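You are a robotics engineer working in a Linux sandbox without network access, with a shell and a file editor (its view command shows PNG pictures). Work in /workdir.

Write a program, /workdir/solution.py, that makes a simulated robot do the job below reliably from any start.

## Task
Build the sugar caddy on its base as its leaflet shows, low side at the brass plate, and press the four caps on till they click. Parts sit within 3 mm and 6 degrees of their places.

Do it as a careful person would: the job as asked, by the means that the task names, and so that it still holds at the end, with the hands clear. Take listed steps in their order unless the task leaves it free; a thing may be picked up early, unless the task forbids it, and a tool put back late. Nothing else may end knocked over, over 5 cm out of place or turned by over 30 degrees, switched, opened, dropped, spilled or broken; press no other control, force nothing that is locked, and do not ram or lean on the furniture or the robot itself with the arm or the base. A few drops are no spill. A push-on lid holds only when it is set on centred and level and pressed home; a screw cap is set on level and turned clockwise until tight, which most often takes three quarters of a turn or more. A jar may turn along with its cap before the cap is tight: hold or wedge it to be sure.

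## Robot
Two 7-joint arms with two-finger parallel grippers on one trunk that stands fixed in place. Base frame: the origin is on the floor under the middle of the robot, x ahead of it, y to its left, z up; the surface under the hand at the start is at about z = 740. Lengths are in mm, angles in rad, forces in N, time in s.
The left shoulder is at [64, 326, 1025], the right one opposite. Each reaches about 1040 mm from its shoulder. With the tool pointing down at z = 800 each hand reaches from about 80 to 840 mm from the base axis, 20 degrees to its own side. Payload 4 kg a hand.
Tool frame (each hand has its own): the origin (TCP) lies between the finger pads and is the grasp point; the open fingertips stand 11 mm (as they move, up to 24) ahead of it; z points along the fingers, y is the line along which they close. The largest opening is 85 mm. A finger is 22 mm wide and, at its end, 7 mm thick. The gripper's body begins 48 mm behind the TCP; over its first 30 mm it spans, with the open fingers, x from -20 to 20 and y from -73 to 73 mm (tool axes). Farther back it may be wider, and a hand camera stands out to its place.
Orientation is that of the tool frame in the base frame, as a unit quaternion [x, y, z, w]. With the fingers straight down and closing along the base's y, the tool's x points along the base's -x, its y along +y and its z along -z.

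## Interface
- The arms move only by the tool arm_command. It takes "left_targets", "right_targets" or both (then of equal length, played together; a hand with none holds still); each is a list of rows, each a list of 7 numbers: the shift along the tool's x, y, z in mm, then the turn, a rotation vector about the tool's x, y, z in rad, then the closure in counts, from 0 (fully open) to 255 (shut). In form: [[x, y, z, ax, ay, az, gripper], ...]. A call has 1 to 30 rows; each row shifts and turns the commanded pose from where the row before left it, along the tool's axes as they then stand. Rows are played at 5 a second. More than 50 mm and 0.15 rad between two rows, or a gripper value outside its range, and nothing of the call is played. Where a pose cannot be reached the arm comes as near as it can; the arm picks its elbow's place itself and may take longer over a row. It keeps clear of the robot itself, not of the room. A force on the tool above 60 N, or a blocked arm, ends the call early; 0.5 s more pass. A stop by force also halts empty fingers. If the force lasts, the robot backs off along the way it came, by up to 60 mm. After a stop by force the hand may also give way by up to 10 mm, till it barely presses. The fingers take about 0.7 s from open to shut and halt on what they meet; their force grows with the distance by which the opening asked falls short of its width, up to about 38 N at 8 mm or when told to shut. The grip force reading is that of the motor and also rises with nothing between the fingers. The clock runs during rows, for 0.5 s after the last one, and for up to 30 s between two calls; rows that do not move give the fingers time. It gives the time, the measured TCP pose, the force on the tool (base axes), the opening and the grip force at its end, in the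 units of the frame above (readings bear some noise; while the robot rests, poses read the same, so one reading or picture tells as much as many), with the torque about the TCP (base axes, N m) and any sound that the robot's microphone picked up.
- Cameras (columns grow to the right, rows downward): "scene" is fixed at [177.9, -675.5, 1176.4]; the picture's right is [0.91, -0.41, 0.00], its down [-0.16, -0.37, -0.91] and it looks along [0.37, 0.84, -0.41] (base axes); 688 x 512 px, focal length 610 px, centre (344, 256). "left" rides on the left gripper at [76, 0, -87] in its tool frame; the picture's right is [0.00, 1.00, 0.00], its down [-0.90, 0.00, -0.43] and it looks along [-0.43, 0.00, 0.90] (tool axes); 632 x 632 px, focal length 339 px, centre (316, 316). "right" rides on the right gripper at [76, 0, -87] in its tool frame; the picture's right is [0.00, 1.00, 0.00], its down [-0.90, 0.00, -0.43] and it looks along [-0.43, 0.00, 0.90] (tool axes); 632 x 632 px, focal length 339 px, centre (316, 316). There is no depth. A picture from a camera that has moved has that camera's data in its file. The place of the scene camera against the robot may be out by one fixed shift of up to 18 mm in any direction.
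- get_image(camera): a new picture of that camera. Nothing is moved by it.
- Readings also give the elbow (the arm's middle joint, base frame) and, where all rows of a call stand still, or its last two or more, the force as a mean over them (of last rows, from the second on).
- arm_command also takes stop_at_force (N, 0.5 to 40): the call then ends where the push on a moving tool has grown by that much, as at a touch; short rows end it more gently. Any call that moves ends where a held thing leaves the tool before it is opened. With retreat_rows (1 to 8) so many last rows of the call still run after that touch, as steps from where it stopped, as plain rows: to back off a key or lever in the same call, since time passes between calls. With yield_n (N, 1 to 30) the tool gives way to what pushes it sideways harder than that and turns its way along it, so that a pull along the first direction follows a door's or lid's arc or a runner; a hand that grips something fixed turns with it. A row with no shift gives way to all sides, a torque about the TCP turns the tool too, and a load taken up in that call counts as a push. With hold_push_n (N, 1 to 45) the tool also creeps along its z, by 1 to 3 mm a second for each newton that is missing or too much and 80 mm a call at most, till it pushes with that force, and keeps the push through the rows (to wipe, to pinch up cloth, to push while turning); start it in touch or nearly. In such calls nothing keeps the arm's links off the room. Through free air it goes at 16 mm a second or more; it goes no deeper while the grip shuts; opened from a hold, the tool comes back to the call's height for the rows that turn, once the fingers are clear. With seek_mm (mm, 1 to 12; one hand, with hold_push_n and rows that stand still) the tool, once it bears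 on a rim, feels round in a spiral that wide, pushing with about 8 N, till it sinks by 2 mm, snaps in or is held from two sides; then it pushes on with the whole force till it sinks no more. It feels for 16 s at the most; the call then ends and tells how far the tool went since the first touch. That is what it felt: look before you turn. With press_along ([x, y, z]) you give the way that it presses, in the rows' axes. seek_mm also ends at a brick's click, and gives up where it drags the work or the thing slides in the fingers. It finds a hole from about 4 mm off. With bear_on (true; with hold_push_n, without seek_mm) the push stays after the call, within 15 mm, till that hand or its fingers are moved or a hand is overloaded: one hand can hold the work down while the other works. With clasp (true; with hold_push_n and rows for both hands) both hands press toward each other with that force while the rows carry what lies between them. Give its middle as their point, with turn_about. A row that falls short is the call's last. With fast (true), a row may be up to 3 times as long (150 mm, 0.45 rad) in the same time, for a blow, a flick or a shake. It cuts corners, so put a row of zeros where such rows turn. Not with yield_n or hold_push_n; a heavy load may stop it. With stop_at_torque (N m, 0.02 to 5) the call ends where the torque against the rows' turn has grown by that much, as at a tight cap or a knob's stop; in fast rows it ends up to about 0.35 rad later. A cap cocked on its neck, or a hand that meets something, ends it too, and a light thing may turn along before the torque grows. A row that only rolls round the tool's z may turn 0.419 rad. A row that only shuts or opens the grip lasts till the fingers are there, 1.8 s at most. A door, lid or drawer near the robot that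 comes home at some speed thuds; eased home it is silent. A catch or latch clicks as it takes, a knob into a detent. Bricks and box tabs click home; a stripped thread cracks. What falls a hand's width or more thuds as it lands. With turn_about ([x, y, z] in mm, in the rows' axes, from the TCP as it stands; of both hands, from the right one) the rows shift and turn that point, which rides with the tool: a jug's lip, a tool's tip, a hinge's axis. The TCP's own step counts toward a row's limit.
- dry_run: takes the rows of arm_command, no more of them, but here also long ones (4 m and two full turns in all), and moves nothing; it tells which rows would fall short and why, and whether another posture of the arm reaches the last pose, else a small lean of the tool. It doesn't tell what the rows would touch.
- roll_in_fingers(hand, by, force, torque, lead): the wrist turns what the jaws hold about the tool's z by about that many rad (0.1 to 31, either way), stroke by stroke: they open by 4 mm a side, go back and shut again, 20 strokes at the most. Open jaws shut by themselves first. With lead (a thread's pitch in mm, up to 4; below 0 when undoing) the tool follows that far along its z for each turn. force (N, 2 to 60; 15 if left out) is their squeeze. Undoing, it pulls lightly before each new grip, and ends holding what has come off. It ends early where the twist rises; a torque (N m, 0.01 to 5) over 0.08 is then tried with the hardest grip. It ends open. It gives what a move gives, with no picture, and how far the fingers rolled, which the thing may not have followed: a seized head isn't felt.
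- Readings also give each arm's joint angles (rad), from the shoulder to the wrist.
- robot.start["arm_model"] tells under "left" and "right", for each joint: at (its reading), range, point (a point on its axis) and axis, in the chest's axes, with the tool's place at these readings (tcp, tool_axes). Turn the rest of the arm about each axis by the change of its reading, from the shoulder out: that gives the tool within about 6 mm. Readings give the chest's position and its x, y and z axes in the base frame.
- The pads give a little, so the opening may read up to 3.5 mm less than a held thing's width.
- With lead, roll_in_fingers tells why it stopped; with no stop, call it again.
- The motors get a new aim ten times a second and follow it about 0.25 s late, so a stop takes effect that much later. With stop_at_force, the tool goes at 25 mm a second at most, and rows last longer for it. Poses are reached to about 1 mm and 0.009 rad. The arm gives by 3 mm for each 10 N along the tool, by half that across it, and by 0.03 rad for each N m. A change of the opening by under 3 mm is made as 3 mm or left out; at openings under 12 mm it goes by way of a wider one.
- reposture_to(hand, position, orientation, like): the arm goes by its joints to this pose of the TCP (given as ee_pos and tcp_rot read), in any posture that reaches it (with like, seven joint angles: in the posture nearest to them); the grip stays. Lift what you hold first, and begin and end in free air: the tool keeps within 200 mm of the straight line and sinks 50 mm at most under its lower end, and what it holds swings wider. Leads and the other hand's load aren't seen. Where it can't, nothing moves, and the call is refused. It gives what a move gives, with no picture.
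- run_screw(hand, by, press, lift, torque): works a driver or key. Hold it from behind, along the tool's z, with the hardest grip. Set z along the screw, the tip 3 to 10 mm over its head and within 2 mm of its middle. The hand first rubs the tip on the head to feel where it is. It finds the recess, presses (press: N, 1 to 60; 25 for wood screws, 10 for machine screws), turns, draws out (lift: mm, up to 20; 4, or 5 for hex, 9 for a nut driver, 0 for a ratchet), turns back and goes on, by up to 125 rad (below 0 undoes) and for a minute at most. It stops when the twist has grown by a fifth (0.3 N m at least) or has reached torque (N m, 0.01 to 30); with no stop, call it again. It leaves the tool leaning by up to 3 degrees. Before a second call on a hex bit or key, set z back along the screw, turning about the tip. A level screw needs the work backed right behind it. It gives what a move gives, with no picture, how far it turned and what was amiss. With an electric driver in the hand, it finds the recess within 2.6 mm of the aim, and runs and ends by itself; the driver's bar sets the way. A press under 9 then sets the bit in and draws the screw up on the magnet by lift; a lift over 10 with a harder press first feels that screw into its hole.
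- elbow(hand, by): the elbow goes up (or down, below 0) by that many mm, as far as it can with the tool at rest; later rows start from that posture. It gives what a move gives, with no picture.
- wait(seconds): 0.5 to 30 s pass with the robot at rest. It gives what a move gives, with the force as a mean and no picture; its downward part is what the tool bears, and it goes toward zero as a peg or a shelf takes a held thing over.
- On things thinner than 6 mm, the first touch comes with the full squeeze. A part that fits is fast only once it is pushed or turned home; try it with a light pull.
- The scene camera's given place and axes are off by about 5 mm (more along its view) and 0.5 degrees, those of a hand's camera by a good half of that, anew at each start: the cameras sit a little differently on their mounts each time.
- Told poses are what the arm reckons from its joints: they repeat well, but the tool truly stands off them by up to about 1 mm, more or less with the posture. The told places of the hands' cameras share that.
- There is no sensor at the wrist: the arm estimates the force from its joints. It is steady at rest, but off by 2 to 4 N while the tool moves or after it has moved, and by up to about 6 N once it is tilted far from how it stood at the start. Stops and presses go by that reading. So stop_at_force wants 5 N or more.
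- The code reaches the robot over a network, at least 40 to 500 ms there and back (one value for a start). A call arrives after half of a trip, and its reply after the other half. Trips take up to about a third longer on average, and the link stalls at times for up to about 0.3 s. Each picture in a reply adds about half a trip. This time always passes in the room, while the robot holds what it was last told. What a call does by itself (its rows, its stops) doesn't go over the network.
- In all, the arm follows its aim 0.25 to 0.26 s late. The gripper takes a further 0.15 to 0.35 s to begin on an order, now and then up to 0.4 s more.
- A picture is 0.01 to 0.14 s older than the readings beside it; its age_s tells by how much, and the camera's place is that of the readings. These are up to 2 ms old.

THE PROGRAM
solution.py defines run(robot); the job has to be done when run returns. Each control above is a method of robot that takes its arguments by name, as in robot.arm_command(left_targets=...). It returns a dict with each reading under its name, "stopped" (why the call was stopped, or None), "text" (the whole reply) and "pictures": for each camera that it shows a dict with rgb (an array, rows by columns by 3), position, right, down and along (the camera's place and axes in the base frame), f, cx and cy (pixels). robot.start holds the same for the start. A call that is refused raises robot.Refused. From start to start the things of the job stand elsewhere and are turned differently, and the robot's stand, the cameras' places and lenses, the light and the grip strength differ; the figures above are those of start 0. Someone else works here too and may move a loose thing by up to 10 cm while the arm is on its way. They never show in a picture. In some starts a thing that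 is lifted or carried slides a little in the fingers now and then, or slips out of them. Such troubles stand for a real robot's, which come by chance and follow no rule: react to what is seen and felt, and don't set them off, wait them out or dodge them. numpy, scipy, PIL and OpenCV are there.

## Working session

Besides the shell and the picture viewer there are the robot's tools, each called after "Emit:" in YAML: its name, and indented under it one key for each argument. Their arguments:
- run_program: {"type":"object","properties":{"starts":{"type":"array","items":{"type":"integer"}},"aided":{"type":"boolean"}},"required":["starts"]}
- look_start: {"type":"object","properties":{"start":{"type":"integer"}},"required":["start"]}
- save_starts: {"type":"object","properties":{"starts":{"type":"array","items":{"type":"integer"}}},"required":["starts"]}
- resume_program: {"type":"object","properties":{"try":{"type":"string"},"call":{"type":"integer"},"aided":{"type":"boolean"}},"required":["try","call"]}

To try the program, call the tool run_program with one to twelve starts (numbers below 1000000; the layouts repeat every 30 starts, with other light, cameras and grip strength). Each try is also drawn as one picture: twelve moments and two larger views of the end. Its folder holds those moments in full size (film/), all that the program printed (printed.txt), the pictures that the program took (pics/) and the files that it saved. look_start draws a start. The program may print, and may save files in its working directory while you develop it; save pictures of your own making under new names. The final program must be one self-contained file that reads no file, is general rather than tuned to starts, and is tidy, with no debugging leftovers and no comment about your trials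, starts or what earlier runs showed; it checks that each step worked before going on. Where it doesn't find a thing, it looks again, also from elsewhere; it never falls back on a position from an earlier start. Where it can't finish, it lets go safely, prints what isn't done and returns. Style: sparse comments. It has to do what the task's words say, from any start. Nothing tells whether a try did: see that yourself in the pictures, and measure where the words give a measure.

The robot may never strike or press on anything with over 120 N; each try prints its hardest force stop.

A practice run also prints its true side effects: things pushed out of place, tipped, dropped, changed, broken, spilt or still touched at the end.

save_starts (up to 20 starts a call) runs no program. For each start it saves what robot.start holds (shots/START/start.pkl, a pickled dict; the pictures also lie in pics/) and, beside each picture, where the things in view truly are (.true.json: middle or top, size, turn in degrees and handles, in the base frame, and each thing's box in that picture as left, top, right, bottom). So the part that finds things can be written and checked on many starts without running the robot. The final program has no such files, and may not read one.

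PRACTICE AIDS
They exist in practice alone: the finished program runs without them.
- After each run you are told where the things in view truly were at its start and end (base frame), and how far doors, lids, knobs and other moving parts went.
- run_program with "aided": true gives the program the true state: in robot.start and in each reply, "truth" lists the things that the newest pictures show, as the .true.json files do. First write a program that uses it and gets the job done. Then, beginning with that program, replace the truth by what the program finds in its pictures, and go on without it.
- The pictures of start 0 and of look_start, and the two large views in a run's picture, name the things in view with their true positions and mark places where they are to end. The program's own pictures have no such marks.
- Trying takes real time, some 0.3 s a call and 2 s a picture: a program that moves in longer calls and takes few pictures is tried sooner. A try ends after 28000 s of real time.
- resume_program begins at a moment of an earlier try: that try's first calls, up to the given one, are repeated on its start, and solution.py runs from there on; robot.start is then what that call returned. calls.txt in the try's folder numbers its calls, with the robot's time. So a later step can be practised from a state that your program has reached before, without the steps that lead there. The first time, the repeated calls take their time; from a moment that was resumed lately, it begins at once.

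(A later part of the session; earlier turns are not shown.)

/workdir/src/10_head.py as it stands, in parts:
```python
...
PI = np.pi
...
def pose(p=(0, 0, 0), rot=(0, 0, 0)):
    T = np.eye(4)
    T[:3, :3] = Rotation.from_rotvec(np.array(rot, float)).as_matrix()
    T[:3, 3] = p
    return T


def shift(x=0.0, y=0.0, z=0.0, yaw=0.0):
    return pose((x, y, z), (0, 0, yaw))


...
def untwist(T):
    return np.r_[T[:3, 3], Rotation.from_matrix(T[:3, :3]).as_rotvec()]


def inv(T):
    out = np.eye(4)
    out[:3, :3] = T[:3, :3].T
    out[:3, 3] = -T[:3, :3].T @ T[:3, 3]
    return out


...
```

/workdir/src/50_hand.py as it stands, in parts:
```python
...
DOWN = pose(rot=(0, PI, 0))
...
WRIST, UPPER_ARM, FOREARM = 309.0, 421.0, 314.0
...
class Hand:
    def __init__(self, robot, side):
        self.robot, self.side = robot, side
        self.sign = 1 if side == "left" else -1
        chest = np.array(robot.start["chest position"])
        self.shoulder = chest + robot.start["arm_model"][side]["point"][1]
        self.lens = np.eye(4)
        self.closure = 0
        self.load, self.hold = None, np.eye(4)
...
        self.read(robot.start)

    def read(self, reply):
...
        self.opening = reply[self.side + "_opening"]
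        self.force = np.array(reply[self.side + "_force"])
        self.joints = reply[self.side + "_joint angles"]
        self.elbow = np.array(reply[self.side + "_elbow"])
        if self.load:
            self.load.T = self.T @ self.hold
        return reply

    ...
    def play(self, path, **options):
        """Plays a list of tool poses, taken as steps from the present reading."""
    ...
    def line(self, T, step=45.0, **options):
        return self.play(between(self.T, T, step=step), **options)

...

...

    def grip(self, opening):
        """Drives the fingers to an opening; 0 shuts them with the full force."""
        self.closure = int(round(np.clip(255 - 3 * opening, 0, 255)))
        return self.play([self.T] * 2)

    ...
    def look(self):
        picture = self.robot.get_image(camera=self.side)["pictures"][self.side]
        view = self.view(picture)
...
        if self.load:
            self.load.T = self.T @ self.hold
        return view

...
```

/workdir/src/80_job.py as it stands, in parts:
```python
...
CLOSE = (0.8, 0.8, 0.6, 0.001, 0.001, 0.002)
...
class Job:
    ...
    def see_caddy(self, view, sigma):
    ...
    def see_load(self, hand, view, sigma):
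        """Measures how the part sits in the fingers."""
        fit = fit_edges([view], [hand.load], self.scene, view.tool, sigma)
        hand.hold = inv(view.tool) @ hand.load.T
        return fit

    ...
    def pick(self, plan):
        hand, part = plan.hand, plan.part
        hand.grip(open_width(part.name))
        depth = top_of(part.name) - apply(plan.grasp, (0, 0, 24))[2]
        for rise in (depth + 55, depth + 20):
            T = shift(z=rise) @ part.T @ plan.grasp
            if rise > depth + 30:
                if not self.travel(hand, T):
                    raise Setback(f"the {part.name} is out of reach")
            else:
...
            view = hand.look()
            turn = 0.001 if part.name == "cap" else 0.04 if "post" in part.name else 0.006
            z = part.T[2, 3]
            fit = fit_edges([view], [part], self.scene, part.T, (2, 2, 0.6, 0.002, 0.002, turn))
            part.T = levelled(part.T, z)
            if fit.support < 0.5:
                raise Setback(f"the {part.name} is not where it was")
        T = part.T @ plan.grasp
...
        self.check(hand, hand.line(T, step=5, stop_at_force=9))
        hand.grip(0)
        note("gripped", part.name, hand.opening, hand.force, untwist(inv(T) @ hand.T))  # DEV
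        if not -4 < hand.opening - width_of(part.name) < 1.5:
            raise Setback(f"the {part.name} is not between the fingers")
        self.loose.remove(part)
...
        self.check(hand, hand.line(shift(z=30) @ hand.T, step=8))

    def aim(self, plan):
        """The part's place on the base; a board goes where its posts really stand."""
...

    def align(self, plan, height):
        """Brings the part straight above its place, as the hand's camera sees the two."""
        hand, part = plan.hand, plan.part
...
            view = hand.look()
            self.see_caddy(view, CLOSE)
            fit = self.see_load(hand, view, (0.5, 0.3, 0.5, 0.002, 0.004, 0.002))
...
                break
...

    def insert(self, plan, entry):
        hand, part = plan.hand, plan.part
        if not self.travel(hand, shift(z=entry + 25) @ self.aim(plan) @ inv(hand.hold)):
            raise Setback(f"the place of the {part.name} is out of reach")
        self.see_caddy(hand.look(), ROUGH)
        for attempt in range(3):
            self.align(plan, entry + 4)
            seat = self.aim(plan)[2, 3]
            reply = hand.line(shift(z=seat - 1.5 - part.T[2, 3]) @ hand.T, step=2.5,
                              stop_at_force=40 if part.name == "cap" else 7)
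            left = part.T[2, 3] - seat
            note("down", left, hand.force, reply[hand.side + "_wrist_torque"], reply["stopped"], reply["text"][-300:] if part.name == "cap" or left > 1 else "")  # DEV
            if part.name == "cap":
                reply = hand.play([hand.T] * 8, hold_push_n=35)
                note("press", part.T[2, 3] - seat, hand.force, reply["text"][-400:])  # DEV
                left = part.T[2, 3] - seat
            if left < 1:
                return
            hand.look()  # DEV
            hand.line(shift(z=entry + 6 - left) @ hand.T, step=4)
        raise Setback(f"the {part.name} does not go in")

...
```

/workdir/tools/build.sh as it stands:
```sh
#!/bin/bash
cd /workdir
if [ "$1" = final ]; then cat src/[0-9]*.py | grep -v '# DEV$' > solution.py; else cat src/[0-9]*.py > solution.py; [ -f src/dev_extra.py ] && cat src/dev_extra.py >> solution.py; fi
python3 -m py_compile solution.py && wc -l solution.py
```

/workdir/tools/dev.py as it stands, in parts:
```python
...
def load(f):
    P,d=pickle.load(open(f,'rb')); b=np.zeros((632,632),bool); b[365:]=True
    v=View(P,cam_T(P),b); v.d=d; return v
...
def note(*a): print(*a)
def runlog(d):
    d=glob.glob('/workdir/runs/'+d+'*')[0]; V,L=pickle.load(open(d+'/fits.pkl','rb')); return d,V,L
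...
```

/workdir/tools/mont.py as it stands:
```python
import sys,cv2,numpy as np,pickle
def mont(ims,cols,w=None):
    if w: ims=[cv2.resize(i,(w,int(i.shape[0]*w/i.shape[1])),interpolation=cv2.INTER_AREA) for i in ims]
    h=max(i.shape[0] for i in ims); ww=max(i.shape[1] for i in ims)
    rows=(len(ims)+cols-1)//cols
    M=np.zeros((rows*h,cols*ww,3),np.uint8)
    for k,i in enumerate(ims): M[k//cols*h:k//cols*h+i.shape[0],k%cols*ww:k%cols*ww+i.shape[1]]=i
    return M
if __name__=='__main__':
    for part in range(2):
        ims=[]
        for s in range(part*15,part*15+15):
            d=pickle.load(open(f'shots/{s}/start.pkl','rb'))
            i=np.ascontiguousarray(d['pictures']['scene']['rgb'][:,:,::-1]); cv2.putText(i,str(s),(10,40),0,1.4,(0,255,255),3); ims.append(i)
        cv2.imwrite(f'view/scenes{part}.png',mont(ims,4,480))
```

```bash
cd /workdir && python3 - <<'E'
s=open('/workdir/src/50_hand.py').read()
a=s.index("    def settle(self, T):"); b=s.index("    def grip(self, opening):")
s=s[:a]+'''    def trim(self, point, move):
        """A small shift and turn about a point, in base axes.

        The arm skips steps under 1 mm or 0.009 rad, so it swings out and back along the axes concerned."""
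        T = pose(point + move[:3], move[3:]) @ shift(*-point) @ self.T
        step = np.sign(move) * (2.4, 2.4, 0, 0, 0, 0.02)
        self.play([pose(T[:3, 3] - k * step[:3], -k * step[3:]) @ shift(*-T[:3, 3]) @ T for k in (2, 1, 0)])

'''+s[b:]
s=s.replace('''        self.load, self.hold = None, np.eye(4)
''','''        self.load, self.hold = None, np.eye(4)
        self.bias = np.zeros(3)
''')
s=s.replace('''        self.T = pose(reply[self.side + "_ee_pos"], Rotation.from_quat(reply[self.side + "_tcp_rot"]).as_rotvec())
''','''        turn = Rotation.from_quat(reply[self.side + "_tcp_rot"]).as_rotvec()
        self.T = pose(reply[self.side + "_ee_pos"] + self.bias, turn)
''')
s=s.replace('''        self.T[:3, :3] = view.tool[:3, :3]
        if self.load:
            self.load.T = view.tool @ self.hold
''','''        self.bias += view.tool[:3, 3] - self.T[:3, 3]
        self.T = view.tool
        if self.load:
            self.load.T = self.T @ self.hold
''')
s=s.replace("MOUNT = np.array([[0, -0.9028, -0.43, 76.2], [1, 0, 0, 0], [0, -0.43, 0.9028, -86.7], [0, 0, 0, 1]])","MOUNT = pose((76.2, 0, -86.7), (0, -np.arcsin(0.43), 0)) @ shift(yaw=PI / 2)")
open('/workdir/src/50_hand.py','w').write(s)
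s=open('/workdir/src/80_job.py').read()
s=s.replace("                hand.settle(T)\n","                hand.line(T, step=12)\n")
s=s.replace("        hand.settle(shift(z=depth + 12) @ T)\n","        hand.line(shift(z=depth + 12) @ T, step=4)\n")
s=s.replace('''        hand.load, hand.hold = part, shift(z=T[2, 3] - hand.T[2, 3]) @ np.eye(4)
        hand.hold = inv(plan.grasp) @ shift(z=T[2, 3] - hand.T[2, 3])
''','''        hand.load, hand.hold = part, inv(plan.grasp) @ shift(z=T[2, 3] - hand.T[2, 3])
''')
a=s.index("    def align(self"); b=s.index("    def insert(self")
s=s[:a]+'''    def align(self, plan, height):
        """Brings the part straight above its place, as the hand's camera sees the two."""
        hand, part = plan.hand, plan.part
        hand.line(shift(z=height) @ self.aim(plan) @ inv(hand.hold), step=6)
        slack = np.array([0.2, 0.2, 1.2, 0.006, 0.006, 0.2 / part.shape.high[0]])
        for turn in range(7):
            view = hand.look()
            self.see_caddy(view, CLOSE)
            fit = self.see_load(hand, view, (0.5, 0.3, 0.5, 0.002, 0.004, 0.002))
            goal = shift(z=height) @ self.aim(plan)
            move = np.r_[goal[:3, 3] - part.T[:3, 3], untwist(goal @ inv(part.T))[3:]]
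            note("align", move, fit.support)  # DEV
            move *= abs(move) > slack * (1 + 0.2 * turn)
            if not move.any():
                break
            hand.trim(part.T[:3, 3], move)

'''+s[b:]
open('/workdir/src/80_job.py','w').write(s)
E
python3 -c "
exec(open('tools/dev.py').read()); print(MOUNT)"; tools/build.sh
```

```text
[[  0.     -0.903  -0.43   76.2  ]
 [  1.      0.      0.      0.   ]
 [  0.     -0.43    0.903 -86.7  ]
 [  0.      0.      0.      1.   ]]
1237 solution.py
```

Emit:
run_program:
  starts: [4]

```text
start 4: the program ran to its end; ended at 638 s after 475 calls; force stops 0; side effects: none; picture: runs/013_start4/film.png
truly, at the start (base frame, mm): caddy base middle [487.0, 98.0, 750.0], turned -86.0 degrees; short post middle [324.0, 159.0, 776.0], turned 162.0 degrees; short post middle [294.0, 4.0, 776.0], turned -115.0 degrees; tall post middle [383.0, -101.0, 792.0], turned 75.0 degrees; tall post middle [344.0, -343.0, 792.0], turned 111.0 degrees; low front board middle [455.0, 412.0, 775.0], turned 0.0 degrees; tall back board middle [455.0, 316.0, 791.0], turned 0.0 degrees; long divider middle [455.0, 364.0, 777.0], turned 0.0 degrees; long divider middle [455.0, 268.0, 777.0], turned 0.0 degrees; sloped end board middle [510.0, -168.0, 790.0], turned 0.0 degrees; sloped end board middle [510.0, -264.0, 790.0], turned 0.0 degrees; sloped divider middle [510.0, -216.0, 791.0], turned 0.0 degrees; sloped divider middle [510.0, -312.0, 791.0], turned 0.0 degrees; brass post cap middle [286.0, -82.0, 747.0], turned 5.0 degrees; brass post cap middle [288.0, -254.0, 747.0], turned -85.0 degrees; brass post cap middle [456.0, -94.0, 747.0], turned -59.0 degrees
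truly, at the end (base frame, mm): caddy base middle [487.0, 98.0, 750.0], turned -86.0 degrees; short post middle [418.0, -26.0, 784.0], turned 4.0 degrees; short post middle [400.0, 209.0, 784.0], turned -86.0 degrees; tall post middle [574.0, -14.0, 800.0], turned 94.0 degrees; tall post middle [556.0, 222.0, 800.0], turned -176.0 degrees; low front board middle [409.0, 92.0, 783.0], turned -85.0 degrees; tall back board middle [566.0, 104.0, 799.0], turned -86.0 degrees; long divider middle [513.0, 100.0, 785.0], turned 94.0 degrees; long divider middle [461.0, 96.0, 785.0], turned -86.0 degrees; sloped end board middle [477.0, 215.0, 798.0], turned 4.0 degrees; sloped end board middle [496.0, -20.0, 798.0], turned 5.0 degrees; sloped divider middle [484.0, 137.0, 799.0], turned 4.0 degrees; sloped divider middle [490.0, 59.0, 799.0], turned 4.0 degrees; brass post cap middle [374.0, -129.0, 747.0], turned 2.0 degrees; brass post cap middle [288.0, -254.0, 747.0], turned -85.0 degrees; brass post cap middle [575.0, -14.0, 852.0], turned 37.0 degrees
Traceback (most recent call last):
  File "solution.py", line 1232, in run
    _run(robot)
    ~~~~^^^^^^^
  File "solution.py", line 1203, in run
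    job.build(name, places, entry)
    ~~~~~~~~~^^^^^^^^^^^^^^^^^^^^^
  File "solution.py", line 1183, in build
    self.pick(plan)
    ~~~~~~~~~^^^^^^
  File "solution.py", line 1107, in pick
    raise Setback(f"the {part.name} is not where it was")
<run_path>.Setback: the cap is not where it was
```

```bash
cd /workdir; tail -n +16 runs/013_start4/log.txt | cut -c1-420
```

```text
p12 ===== short post left 0 [292.73 3.60 740.00] [-118.00 -78.00 -12.00]
p14 gripped short post 28.00 [1.00 -1.70 0.10] [0.83 0.60 -0.18 | -1.1 1.7 3.3]
p15 load 0.89 100 [-1.32 -0.06 0.67 | 2.4 -3.5 -1.6]
p17 align [-0.15 -0.32 -0.07 | -2.7 -4.0 -2.5] 0.88
p18 align [-0.09 -0.08 -0.48 | -5.0 -4.4 -2.4] 0.88
p18 down -0.82 [1.90 -4.20 0.90] [0.17 0.15 0.03] None 
p19 post 101 0.86 [0.01 0.13 -0.00 | -0.2 -0.1 -2.0]
p19 ===== short post right 0 [323.77 158.90 740.00] [118.00 -78.00 -12.00]
p21 gripped short post 28.00 [2.30 -0.20 2.40] [0.02 -0.38 -0.50 | 1.2 -1.6 -0.0]
p22 post 388 0.88 [-0.15 -0.06 -0.00 | -0.1 -0.4 5.5]
p22 load 0.97 107 [0.06 -0.01 1.35 | -0.6 -3.3 0.1]
p24 align [0.60 0.17 -0.32 | 1.1 -0.6 6.9] 0.93
p25 align [-0.70 0.65 -0.62 | 1.4 -1.6 7.7] 0.95
p26 align [-0.26 -0.22 -0.36 | 0.1 -1.2 7.2] 0.92
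p26 down -1.44 [1.20 0.70 1.20] [-0.05 0.03 0.18] None 
p27 post 370 0.90 [-0.15 -0.12 -0.00 | -0.3 -0.9 11.4]
p27 post 160 0.95 [0.26 0.11 -0.00 | 0.0 0.2 -0.5]
p27 ===== tall post right 0.00 [382.56 -101.47 740.00] [118.00 78.00 -12.00]
p29 gripped tall post 28.00 [1.90 0.20 1.60] [-0.19 -0.27 -0.66 | -2.0 0.3 -2.3]
p30 post 389 0.92 [-0.19 -0.18 -0.01 | -0.1 -1.1 6.4]
p30 post 388 0.94 [-0.04 -0.09 -0.00 | 0.6 -0.2 -8.1]
p30 load 0.97 149 [0.12 0.04 1.04 | 1.8 -0.6 -0.8]
p32 align [0.80 0.15 0.01 | -1.3 0.8 1.4] 0.92
p33 align [0.19 0.02 -0.23 | -2.0 6.4 1.0] 0.96
p33 down -0.57 [1.00 0.40 2.00] [-0.18 0.05 0.31] None 
p34 post 389 0.91 [-0.18 -0.24 -0.01 | -0.0 -1.2 4.9]
p34 post 390 0.95 [-0.36 -0.07 -0.00 | 1.0 -0.5 -14.1]
p34 post 514 0.95 [0.08 -0.11 0.00 | -1.0 -1.0 2.3]
p34 ===== tall post left 1.32 [343.11 -343.16 740.00] [-118.00 78.00 -12.00]
p36 gripped tall post 28.00 [0.30 -0.80 0.60] [0.48 -0.58 -0.72 | -0.3 -0.5 2.3]
p37 post 372 0.88 [-0.16 -0.22 -0.01 | 0.4 -1.3 3.6]
p37 post 376 0.90 [-0.49 -0.20 -0.00 | 1.0 -1.1 -13.0]
p37 post 578 0.91 [0.13 -0.16 -0.00 | -0.7 -1.0 9.3]
p37 load 0.93 114 [-1.93 0.15 1.42 | -2.9 6.9 -1.5]
p39 align [0.10 0.08 -0.40 | 3.6 1.5 -4.6] 0.90
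p39 down -1.00 [0.70 -2.90 -0.70] [0.44 0.14 -0.01] None 
p40 post 373 0.84 [-0.26 -0.25 -0.01 | 0.8 -1.3 2.0]
p40 post 376 0.91 [-0.42 -0.20 -0.01 | 1.1 -1.4 -11.1]
p40 post 578 0.91 [0.06 -0.25 -0.01 | -0.6 -0.8 11.3]
p40 post 577 0.90 [0.03 0.10 -0.01 | -0.1 0.4 -3.0]
p40 ===== front board left 0.70 [454.49 411.76 751.74] [0.00 -78.00 0.00]
p42 gripped front board 8.80 [0.90 -0.60 0.40] [0.28 -0.45 -0.01 | 2.9 6.4 -7.1]
p43 post 357 0.87 [-0.13 -0.15 -0.01 | 0.6 -1.1 8.9]
p43 post 388 0.92 [-0.43 -0.14 -0.01 | 1.4 -1.1 -17.1]
p43 post 578 0.91 [0.15 -0.25 -0.01 | -1.0 -1.3 10.7]
p43 post 478 0.92 [-0.06 0.16 -0.02 | -0.2 0.8 -15.1]
p43 load 0.73 125 [-0.55 0.17 -0.49 | -0.2 2.4 2.5]
p45 align [0.45 0.60 0.09 | 0.8 -0.1 -5.9] 0.78
p46 align [0.19 -0.36 0.24 | 0.2 1.2 -4.4] 0.78
p47 align [-0.03 0.25 0.09 | 0.2 0.9 3.9] 0.79
p48 align [-0.29 -0.04 -0.26 | 0.4 0.8 2.7] 0.79
p48 down -0.04 [0.90 -2.70 -0.60] [0.24 -0.03 -0.07] None 
p49 post 103 0.89 [-0.15 0.12 -0.01 | 0.6 -0.8 13.6]
p49 post 309 0.91 [-0.59 -0.22 -0.01 | 2.1 -0.7 -18.6]
p49 post 578 0.93 [0.15 -0.28 -0.01 | -0.9 -2.1 11.0]
p49 post 315 0.87 [0.24 0.23 -0.02 | -0.5 0.9 -11.1]
p49 ===== back board left 0.70 [454.38 315.76 751.69] [0.00 78.00 0.00]
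p51 gripped back board 8.80 [0.40 -0.40 -0.50] [-0.40 0.03 -0.17 | -1.7 2.4 -1.7]
p52 post 251 0.93 [-0.07 0.07 -0.02 | 0.8 -0.6 21.2]
p52 post 308 0.92 [-0.73 -0.30 -0.01 | 2.7 -0.1 -17.1]
p52 post 579 0.93 [0.19 -0.23 -0.02 | -0.4 -2.3 10.2]
p52 post 435 0.92 [0.15 0.09 -0.02 | -0.3 0.9 -16.8]
p52 load 0.67 126 [0.59 -0.14 0.43 | -0.4 -9.2 1.4]
p54 align [0.06 -0.21 -0.50 | -0.8 -0.3 -1.0] 0.74
p55 align [0.30 0.13 -0.76 | -1.3 -0.5 -0.2] 0.77
p56 align [-0.07 0.34 -0.31 | -1.8 -0.7 0.1] 0.76
p57 align [-0.00 0.17 -0.62 | -1.7 -0.5 0.4] 0.77
p57 down 0.02 [1.10 -3.60 4.20] [0.45 0.14 -0.06] None 
p58 post 110 0.91 [0.14 0.05 -0.02 | 0.8 -0.2 18.8]
p58 post 312 0.91 [-0.68 -0.07 -0.02 | 2.6 0.0 -17.6]
p58 post 431 0.92 [0.30 -0.14 -0.02 | -0.3 -2.0 16.4]
p58 post 158 0.84 [0.38 -0.03 -0.02 | 0.1 1.7 -12.1]
p58 ===== end board left 1.42 [510.05 -168.67 751.47] [-118.00 0.00 0.00]
p60 gripped end board 8.80 [1.30 -1.90 -0.20] [-0.15 0.21 0.49 | -2.6 -3.5 6.5]
p61 post 305 0.91 [0.31 -0.16 -0.02 | 0.7 -0.2 30.1]
p61 post 309 0.93 [-0.71 0.02 -0.02 | 2.5 -0.1 -19.7]
p61 post 391 0.94 [0.44 -0.13 -0.03 | -1.1 -2.2 14.7]
p61 post 389 0.93 [0.30 -0.06 -0.03 | 0.7 2.2 -15.3]
p61 load 0.72 95 [0.06 0.08 -0.55 | 0.4 -0.9 -2.4]
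p63 align [-0.26 0.58 0.01 | -4.0 0.6 0.7] 0.88
p64 align [0.86 -0.05 0.02 | -4.8 1.5 1.8] 0.88
p65 align [0.20 -0.03 0.07 | -5.5 1.7 1.7] 0.88
p65 down 0.73 [-3.00 -0.50 3.00] [0.03 0.15 -0.06] None 
p66 post 213 0.87 [0.38 -0.24 -0.02 | 0.4 -0.4 22.5]
p66 post 309 0.94 [-0.72 -0.02 -0.02 | 2.6 -0.3 -19.6]
p66 post 391 0.94 [0.44 -0.20 -0.03 | -1.5 -2.6 14.5]
p66 post 290 0.86 [0.26 -0.07 -0.03 | 1.3 2.9 -11.1]
p66 ===== end board right 1.33 [510.18 -264.67 751.45] [118.00 0.00 0.00]
p68 gripped end board 8.80 [0.70 0.40 0.20] [-0.52 -0.24 -0.07 | -2.6 0.4 4.7]
p69 post 217 0.92 [0.33 -0.37 -0.02 | 0.5 -0.6 18.2]
p69 post 310 0.93 [-0.74 -0.12 -0.02 | 2.8 -0.5 -18.3]
p69 post 391 0.96 [0.46 -0.19 -0.04 | -1.1 -2.6 13.6]
p69 post 290 0.87 [0.24 -0.07 -0.03 | 1.6 3.3 -10.6]
p69 load 0.77 86 [0.95 -0.13 -1.58 | 0.1 11.2 -2.3]
p71 align [-0.14 0.04 0.46 | 0.8 1.3 4.3] 0.85
p72 align [-0.16 0.25 0.16 | 0.1 1.2 -0.2] 0.83
p73 align [0.09 -0.38 0.63 | -0.1 1.0 0.3] 0.84
p74 align [-0.02 -0.25 0.71 | -0.5 1.3 0.4] 0.84
p74 down 0.90 [3.00 0.60 2.50] [-0.12 -0.09 0.21] None 
p75 post 215 0.91 [0.45 -0.34 -0.03 | 0.4 -0.5 16.8]
p75 post 215 0.89 [-0.41 -0.20 -0.03 | 3.0 0.1 -12.3]
p75 post 291 0.86 [0.41 -0.02 -0.04 | -1.0 -2.8 13.7]
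p75 post 292 0.88 [0.24 -0.17 -0.03 | 2.2 3.7 -7.4]
p75 ===== long divider left 1.42 [454.43 363.76 751.72] [0.00 26.00 0.00]
p77 gripped long divider 8.80 [0.30 -2.60 0.80] [-0.10 0.01 0.03 | 4.2 0.4 0.5]
p78 post 220 0.91 [0.33 -0.39 -0.03 | 0.5 -0.6 14.4]
p78 post 195 0.82 [-0.16 -0.20 -0.03 | 3.0 0.2 -9.7]
p78 post 223 0.86 [0.40 0.10 -0.04 | -1.2 -2.6 11.4]
p78 post 289 0.88 [0.32 -0.13 -0.04 | 2.3 4.0 -4.4]
p78 load 0.90 139 [-0.81 0.09 -0.63 | 0.3 23.3 0.9]
p80 align [0.84 -0.29 0.52 | 2.3 3.3 -4.7] 0.85
p81 align [0.15 0.59 0.65 | 5.3 -3.9 -0.7] 0.85
p82 align [-0.61 -0.49 -0.24 | 4.6 -3.3 -1.0] 0.86
p83 align [0.76 0.49 -0.19 | 4.1 -3.2 -0.5] 0.85
p84 align [-0.50 -0.40 0.30 | 3.0 -3.5 -1.0] 0.86
p85 align [-0.08 -0.13 -0.07 | 3.1 -3.2 -0.8] 0.85
p85 down 0.36 [-1.50 -2.00 5.10] [0.60 0.09 0.09] None 
p86 post 221 0.90 [0.28 -0.40 -0.03 | 0.7 -0.7 17.7]
p86 post 149 0.88 [-0.03 -0.28 -0.03 | 3.1 0.4 -9.7]
p86 post 124 0.87 [0.41 0.26 -0.04 | -1.5 -2.5 8.1]
p86 post 289 0.88 [0.39 -0.11 -0.04 | 2.2 3.8 0.5]
p86 ===== long divider left 1.20 [454.33 267.76 751.67] [0.00 -26.00 0.00]
p88 gripped long divider 8.80 [-0.10 -1.80 0.70] [0.07 0.21 0.16 | -5.9 2.4 -0.9]
p89 post 192 0.94 [0.30 -0.19 -0.03 | 0.5 -0.6 16.9]
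p89 post 217 0.88 [-0.24 0.10 -0.03 | 3.2 0.6 -4.5]
p89 post 288 0.80 [0.59 0.23 -0.05 | -1.0 -2.2 16.4]
p89 post 224 0.86 [0.57 -0.18 -0.05 | 2.0 3.5 -2.0]
p89 load 0.87 140 [-1.17 0.11 -0.31 | 1.0 22.2 0.3]
p91 align [-0.31 -0.20 0.21 | 0.4 3.5 -2.5] 0.88
p92 align [-0.97 -0.01 0.54 | -0.1 2.9 -0.6] 0.88
p93 align [0.58 -0.25 0.12 | 0.1 3.8 -1.2] 0.88
p94 align [-0.00 -0.10 0.53 | -0.3 3.3 -1.2] 0.88
p94 down -0.14 [1.10 -0.90 4.00] [0.00 0.28 -0.03] None 
p95 post 118 0.92 [0.17 -0.01 -0.03 | 0.2 -0.8 14.7]
p95 post 218 0.81 [-0.36 0.36 -0.04 | 3.2 0.7 0.2]
p95 post 289 0.83 [0.67 0.17 -0.05 | -0.7 -2.0 18.1]
p95 post 153 0.85 [0.68 -0.24 -0.05 | 1.9 3.3 -1.9]
p95 ===== sloped divider right 0.84 [510.25 -312.67 751.44] [39.30 0.00 0.00]
p97 gripped sloped divider 8.80 [1.20 0.30 0.60] [-0.01 0.34 -0.17 | 1.4 0.4 6.0]
p98 post 215 0.91 [0.20 -0.02 -0.03 | 0.2 -0.8 12.5]
p98 post 212 0.89 [-0.25 0.22 -0.04 | 3.5 0.9 0.2]
p98 post 288 0.90 [0.75 0.14 -0.06 | -0.4 -1.8 20.3]
p98 post 290 0.90 [0.52 -0.24 -0.05 | 2.2 3.5 -1.9]
p98 load 0.92 76 [1.54 0.22 0.69 | -0.0 -3.2 -0.2]
p100 align [-0.37 -0.42 0.29 | -0.9 2.9 0.8] 0.94
p101 align [-0.33 0.52 -0.29 | -1.1 3.0 1.0] 0.94
p102 align [0.93 -0.06 -0.30 | -0.3 2.4 0.9] 0.93
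p103 align [-0.57 -0.13 0.04 | -0.8 2.2 1.1] 0.93
p104 align [-0.14 -0.47 0.28 | -0.7 2.5 1.1] 0.93
p105 align [0.16 -0.40 -0.15 | -0.5 2.6 1.2] 0.94
p105 down -1.55 [1.80 0.90 0.70] [-0.02 0.18 0.18] None 
p106 post 183 0.86 [0.05 -0.12 -0.03 | 0.4 -1.1 12.9]
p106 post 187 0.93 [-0.86 0.44 -0.04 | 3.6 0.4 8.4]
p106 post 289 0.88 [0.59 0.16 -0.06 | -0.4 -2.2 17.3]
p106 post 289 0.90 [0.56 -0.19 -0.05 | 2.4 4.1 -4.5]
p106 ===== sloped divider right 0.84 [510.11 -216.67 751.46] [-39.30 0.00 0.00]
p108 gripped sloped divider 8.80 [2.70 0.10 0.80] [-0.14 0.48 0.18 | -0.9 -1.6 7.2]
p109 post 185 0.91 [-0.07 -0.09 -0.03 | 0.4 -1.3 14.0]
p109 post 188 0.93 [-0.99 0.36 -0.04 | 4.0 0.4 11.5]
p109 post 289 0.92 [0.59 0.22 -0.07 | -1.0 -2.6 13.2]
p109 post 275 0.92 [0.58 -0.21 -0.06 | 2.7 4.3 -6.0]
p109 load 0.94 73 [-0.33 0.12 0.03 | -0.1 -1.2 -0.5]
p111 align [0.61 -0.98 0.65 | -5.3 1.8 4.6] 0.93
p112 align [-0.31 1.18 0.34 | -4.3 0.9 -1.1] 0.92
p113 align [-0.19 -0.19 -0.58 | -4.2 1.4 -1.1] 0.92
p113 down -1.22 [1.20 0.30 0.40] [-0.17 0.08 0.20] None 
p114 post 217 0.90 [0.45 -0.50 -0.04 | 0.6 -0.9 4.1]
p114 post 213 0.91 [-0.49 0.22 -0.04 | 4.2 1.1 9.0]
p114 post 290 0.90 [0.55 0.12 -0.07 | -1.8 -3.3 10.6]
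p114 post 290 0.88 [0.32 0.14 -0.06 | 1.7 3.3 -9.8]
p114 ===== cap right 0.10 [455.38 -94.41 740.00] [118.00 78.00 84.00]
p116 gripped cap 30.10 [1.60 -0.10 -0.10] [0.51 -0.26 -0.62 | -2.8 -5.7 0.0]
p117 post 215 0.93 [0.45 -0.53 -0.04 | 0.8 -0.8 1.5]
p117 post 212 0.83 [-0.25 0.11 -0.05 | 4.2 1.1 2.2]
p117 post 270 0.91 [0.43 0.03 -0.07 | -1.7 -3.8 14.8]
p117 post 274 0.88 [0.23 0.19 -0.06 | 1.5 2.7 -11.9]
p117 load 0.96 38 [-1.92 0.03 2.79 | -0.1 6.9 -0.0]
p119 align [0.29 0.04 -0.18 | -1.5 4.3 -1.4] 0.95
p120 align [0.02 -0.27 -0.52 | -1.5 5.8 -1.6] 0.95
p121 align [-0.15 0.28 -0.26 | -1.7 7.2 -1.9] 0.92
p121 down -1.44 [1.30 -0.10 0.40] [-0.12 0.11 0.18] None 1
right_finger_force: 38.7
right_joint angles: [0.515, 0.853, -0.058, 1.117, 0.038, 1.178, -0.492]
right_elbow: [338.0, -179.1, 1302.0]
right joints allow a turn about the tool's z of: [2.967, -4.014]
chest position: [-0.0, 0.1, 1024.8]
chest axes: [[1.0, 0.0, 0.0], [0.0, 1.0, 0.0], [0.0, 0.0, 1.0]]
p121 press -10.86 [-2.00 -4.10 33.70] orce: [-1.41, -2.06, 21.93]
right_wrist_torque: [0.16, 0.35, 0.17]
right_opening: 29.6
right_finger_force: 38.8
right_joint angles: [0.511, 0.866, -0.059, 1.126, 0.037, 1.141, -0.487]
right_elbow: [342.0, -178.0, 1298.2]
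right joints allow a turn about the tool's z of: [2.967, -4.014]
chest position: [-0.7, -0.1, 1024.7]
chest axes: [[1.0, 0.0, 0.0007], [0.0, 1.0, 0.0001], [-0.0007, -0.0001, 1.0]]
p122 post 186 0.91 [0.58 -0.71 -0.04 | 1.0 -0.9 -5.3]
p122 post 212 0.88 [-0.09 0.14 -0.05 | 4.1 1.0 -0.8]
p122 post 221 0.90 [0.41 -0.10 -0.07 | -2.0 -4.0 15.6]
p122 post 268 0.85 [0.21 0.24 -0.06 | 1.3 2.1 -13.0]
p122 ===== cap left 0.02 [285.92 -82.88 740.00] [-118.00 -78.00 52.00]
p124 cpu 31.27
```

View /workdir/runs/013_start4/film.png

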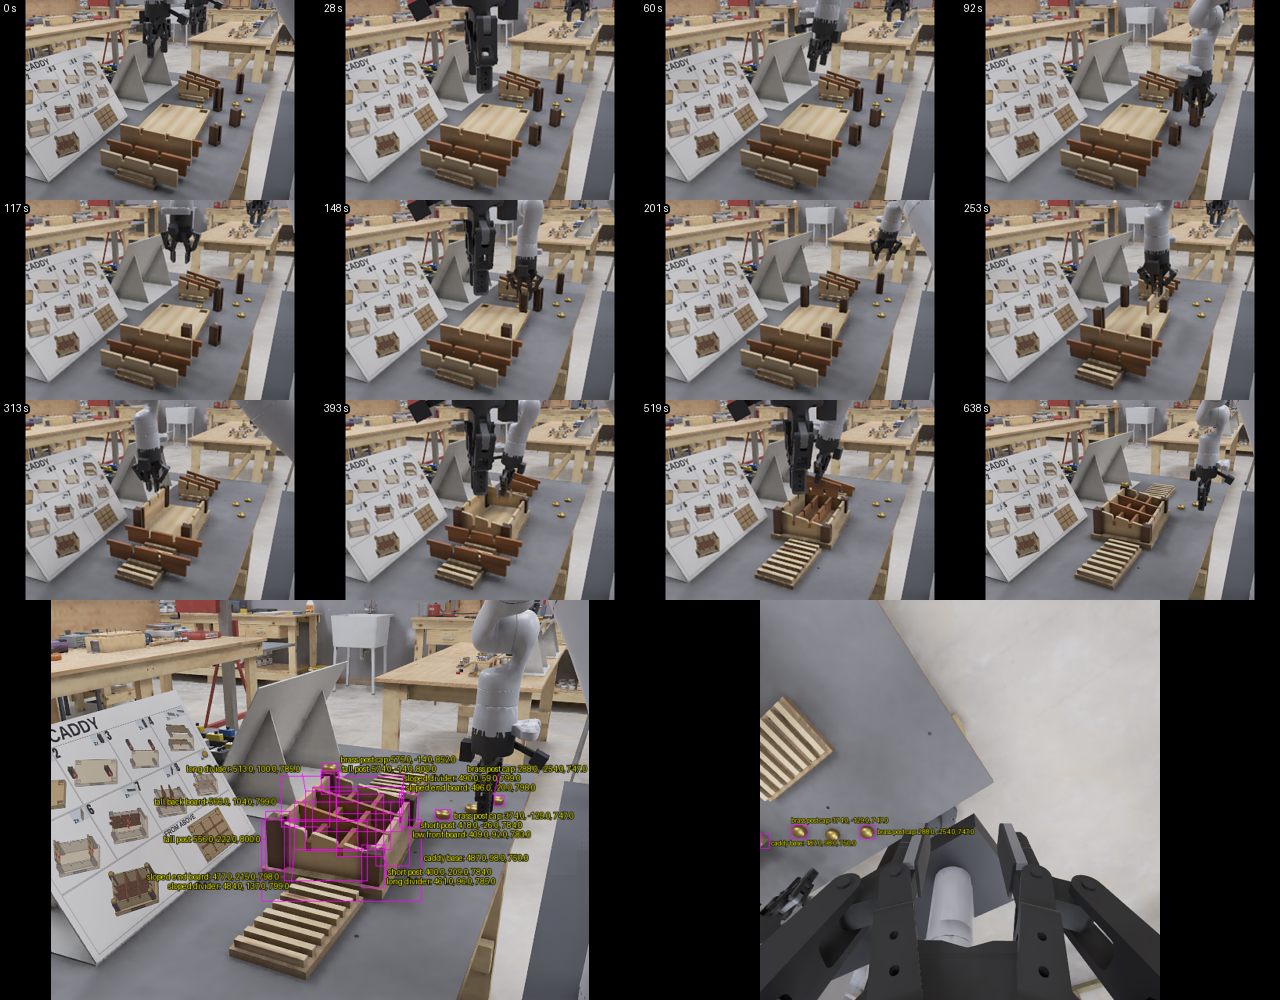

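```bash
cd /workdir && python3 tools/fits.py 013 1.0 3 116 117 121 122 48 65 && tail -25 runs/013_start4/calls.txt | cut -c1-200
```

```text
451 603.2 s get_image
452 603.7 s dry_run
453 606.0 s arm_command
454 606.1 s get_image
455 607.8 s arm_command
456 607.9 s get_image
457 609.4 s arm_command
458 609.6 s get_image
459 611.1 s arm_command
460 611.2 s get_image
461 613.3 s arm_command
462 615.6 s arm_command
463 617.9 s arm_command
464 619.6 s arm_command
465 619.8 s dry_run
466 621.8 s arm_command
467 622.0 s get_image
468 624.4 s arm_command
469 624.5 s dry_run
470 628.6 s arm_command
471 628.8 s dry_run
472 636.2 s arm_command
473 636.3 s get_image
474 637.9 s arm_command
475 638.1 s get_image
```

View /workdir/view/a.png

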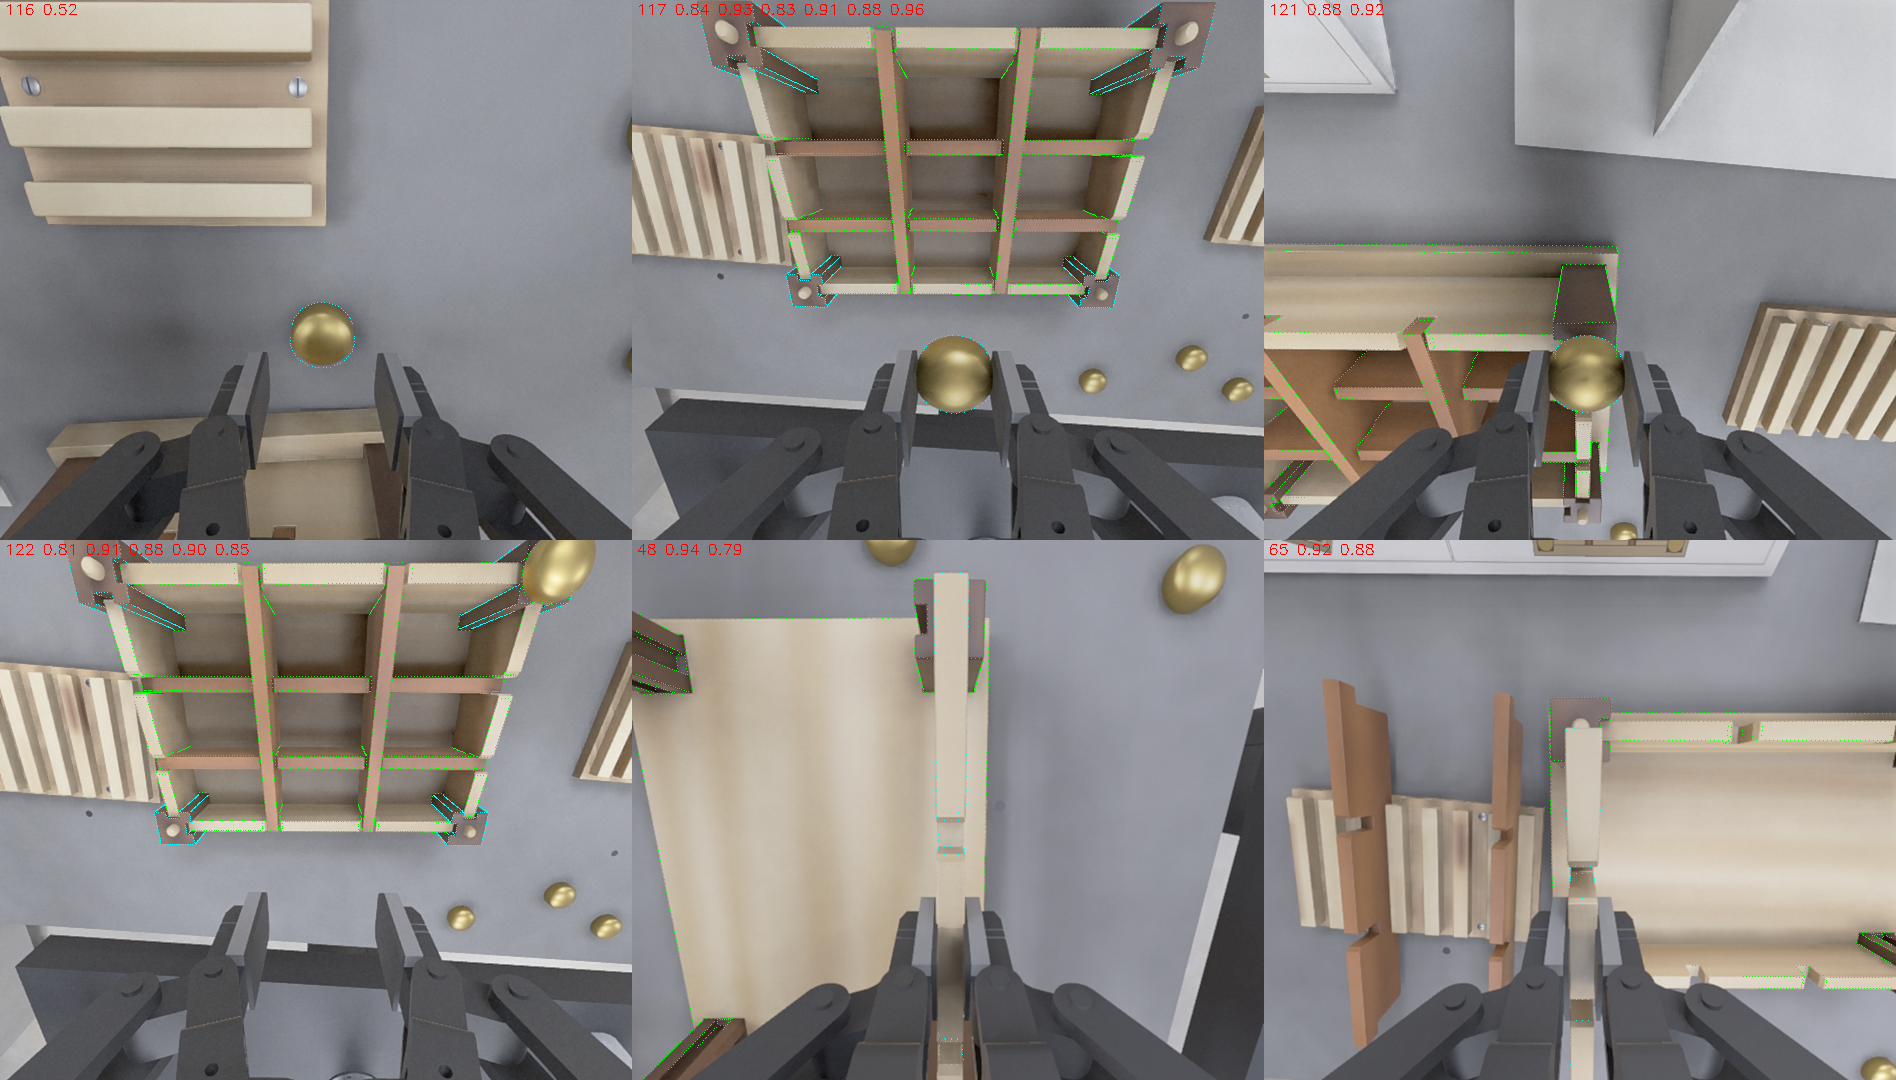

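```bash
cd /workdir && cat > solution.py <<'E'
import numpy as np
def run(robot):
    def cmd(rows,tag,**k):
        r=robot.arm_command(right_targets=rows,**k)
        extra={k:v for k,v in r.items() if not k.startswith(('left','right','chest','text','pictures')) and k!='t' and v}
        print(tag,r['right_ee_pos'],r['right_force'],r['right_opening'],extra)
        return r
    print(robot.start['right_ee_pos'])
    cmd([[0,0,3,0,0,0,255]],'d')
    for i in range(14):
        r=cmd([[0,0,2,0,0,0,255]],'d')
        if r['right_force'][2]>30: break
    print(r['text'][:260])
    robot.get_image(camera='right')
    cmd([[0,0,0,0,0,0,125]]*2,'open')
    cmd([[0,0,-8,0,0,0,125]]*4,'up')
    robot.get_image(camera='right')
    cmd([[0,0,0,0,0,0,255]]*2,'shut')
    cmd([[0,0,2.5,0,0,0,255]]*14,'touch',stop_at_force=6)
    for i in range(9):
        r=cmd([[0,0,2,0,0,0,255]],'p')
        if r['right_force'][2]>45: break
    cmd([[0,0,-8,0,0,0,255]]*6,'up')
    robot.get_image(camera='right')
E
python3 - <<'E'
exec(open('/workdir/tools/dev.py').read())
d,V,L=runlog('013')
print([(l['n'],l['bodies'][0][0],round(l['support'],2),l['count'],l['move'][:3].round(1)) for l in L if l['n'] in(115,116,123,124)])
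E
```

```text
[(115, 'cap', 0.54, 60, array([ 0.4,  0.2, -0.1])), (116, 'cap', 0.52, 60, array([ 0. , -0.2, -0.1])), (123, 'cap', 0.56, 60, array([-0.6,  0.7, -0.2])), (124, 'cap', 0.02, 60, array([-0.3, -0.5, -0. ]))]
```

Emit:
resume_program:
  try: "013_start4"
  call: 459

```text
start 4: the program ran to its end; ended at 642 s after 32 calls; force stops 0; side effects: none; picture: runs/014_start4/film.png
truly, at the start (base frame, mm): caddy base middle [487.0, 98.0, 750.0], turned -86.0 degrees; short post middle [324.0, 159.0, 776.0], turned 162.0 degrees; short post middle [294.0, 4.0, 776.0], turned -115.0 degrees; tall post middle [383.0, -101.0, 792.0], turned 75.0 degrees; tall post middle [344.0, -343.0, 792.0], turned 111.0 degrees; low front board middle [455.0, 412.0, 775.0], turned 0.0 degrees; tall back board middle [455.0, 316.0, 791.0], turned 0.0 degrees; long divider middle [455.0, 364.0, 777.0], turned 0.0 degrees; long divider middle [455.0, 268.0, 777.0], turned 0.0 degrees; sloped end board middle [510.0, -168.0, 790.0], turned 0.0 degrees; sloped end board middle [510.0, -264.0, 790.0], turned 0.0 degrees; sloped divider middle [510.0, -216.0, 791.0], turned 0.0 degrees; sloped divider middle [510.0, -312.0, 791.0], turned 0.0 degrees; brass post cap middle [286.0, -82.0, 747.0], turned 5.0 degrees; brass post cap middle [288.0, -254.0, 747.0], turned -85.0 degrees; brass post cap middle [456.0, -94.0, 747.0], turned -59.0 degrees
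truly, at the end (base frame, mm): caddy base middle [487.0, 98.0, 750.0], turned -86.0 degrees; short post middle [418.0, -26.0, 784.0], turned 4.0 degrees; short post middle [400.0, 209.0, 784.0], turned -86.0 degrees; tall post middle [574.0, -14.0, 800.0], turned 94.0 degrees; tall post middle [556.0, 222.0, 800.0], turned -176.0 degrees; low front board middle [409.0, 92.0, 783.0], turned -85.0 degrees; tall back board middle [566.0, 104.0, 799.0], turned -86.0 degrees; long divider middle [513.0, 100.0, 785.0], turned 95.0 degrees; long divider middle [461.0, 96.0, 785.0], turned -85.0 degrees; sloped end board middle [478.0, 215.0, 798.0], turned 4.0 degrees; sloped end board middle [496.0, -20.0, 798.0], turned 5.0 degrees; sloped divider middle [484.0, 137.0, 799.0], turned 4.0 degrees; sloped divider middle [491.0, 59.0, 799.0], turned 4.0 degrees; brass post cap middle [286.0, -82.0, 747.0], turned 5.0 degrees; brass post cap middle [288.0, -254.0, 747.0], turned -85.0 degrees; brass post cap middle [574.0, -14.0, 851.0], turned 36.0 degrees
[576.5, -14.9, 884.2]
d [576.5, -14.8, 881.3] [1.0, 0.8, -0.9] 30.1 {}
d [576.5, -14.8, 879.0] [1.1, 0.4, -0.2] 30.1 {}
d [576.8, -14.7, 877.5] [0.6, 0.6, -0.8] 30.1 {}
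d [576.7, -14.6, 876.0] [0.7, 0.6, -0.1] 30.1 {}
d [576.4, -14.8, 873.5] [1.0, 0.2, 0.2] 30.1 {}
d [576.1, -14.7, 871.8] [1.2, 0.5, 0.5] 30.1 {}
d [576.1, -14.6, 870.5] [0.6, 0.7, 2.8] 30.1 {}
d [576.2, -14.4, 870.4] [0.1, 0.3, 5.9] 30.1 {}
d [576.4, -14.1, 870.4] [-0.4, 0.0, 8.4] 30.1 {}
d [576.6, -14.1, 870.3] [0.0, -0.1, 11.9] 30.1 {}
d [577.1, -14.2, 870.2] [-0.5, -0.3, 13.8] 30.1 {}
d [577.9, -13.4, 870.3] [-0.7, -0.6, 16.2] 30.1 {}
d [577.9, -13.4, 870.2] [-0.4, -0.2, 18.1] 30.1 {}
d [578.3, -13.2, 869.2] [-0.7, -1.0, 19.5] 30.1 {}
d [578.4, -13.4, 867.6] [-0.1, -1.2, 19.2] 30.1 {}
t: 624.3
left_ee_pos: [331.8, 540.6, 1060.8]
left_tcp_rot: [0.956, 0.293, 0.001, -0.002]
left_force: [1.0, -0.5, 0.9]
left_wrist_torque: [-0.09, 0.22, 0.03]
left_opening: 17.9
left_finger_force: 0.1
left_joint angles: [-0.108, 0.087, 0.609, 1.735, -0.047, 1.33
open [578.2, -13.6, 867.5] [1.8, 0.5, 0.8] 44.0 {}
up [576.5, -14.3, 885.7] [1.6, 1.1, 0.1] 44.0 {}
shut [576.4, -14.3, 885.8] [1.3, 0.6, -0.3] 0.0 {}
touch [577.5, -13.7, 883.4] [1.5, 0.0, 0.0] 0.0 {'stopped': "stopped in row 4 (right hand): the force on the tool changed by as much as was asked; the commanded pose now lies on the row's line, as far along as the tool got", 'stopped in row 4 (right hand)': "the force on the tool changed by as much as was asked; the commanded pose now lies on the row's line, as far along as the tool got"}
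p [577.1, -13.9, 883.3] [2.1, 0.2, 2.6] 0.0 {}
p [577.0, -13.9, 883.3] [2.1, 0.1, 5.2] 0.0 {}
p [577.2, -13.7, 883.2] [1.9, -0.2, 7.8] 0.0 {}
p [577.7, -13.8, 883.1] [1.1, 0.0, 10.4] 0.0 {}
p [577.9, -13.5, 883.0] [0.3, -0.7, 13.2] 0.0 {}
p [578.1, -13.7, 883.0] [0.3, -0.3, 15.9] 0.0 {}
p [578.3, -13.3, 882.9] [0.0, -1.3, 18.3] 0.0 {}
p [578.3, -13.5, 882.9] [0.0, -0.7, 21.2] 0.0 {}
p [578.1, -13.4, 881.9] [-0.4, -2.7, 22.8] 0.0 {'heard': 'snap'}
up [576.2, -14.4, 913.7] [1.5, 0.7, -0.7] 0.0 {}
```

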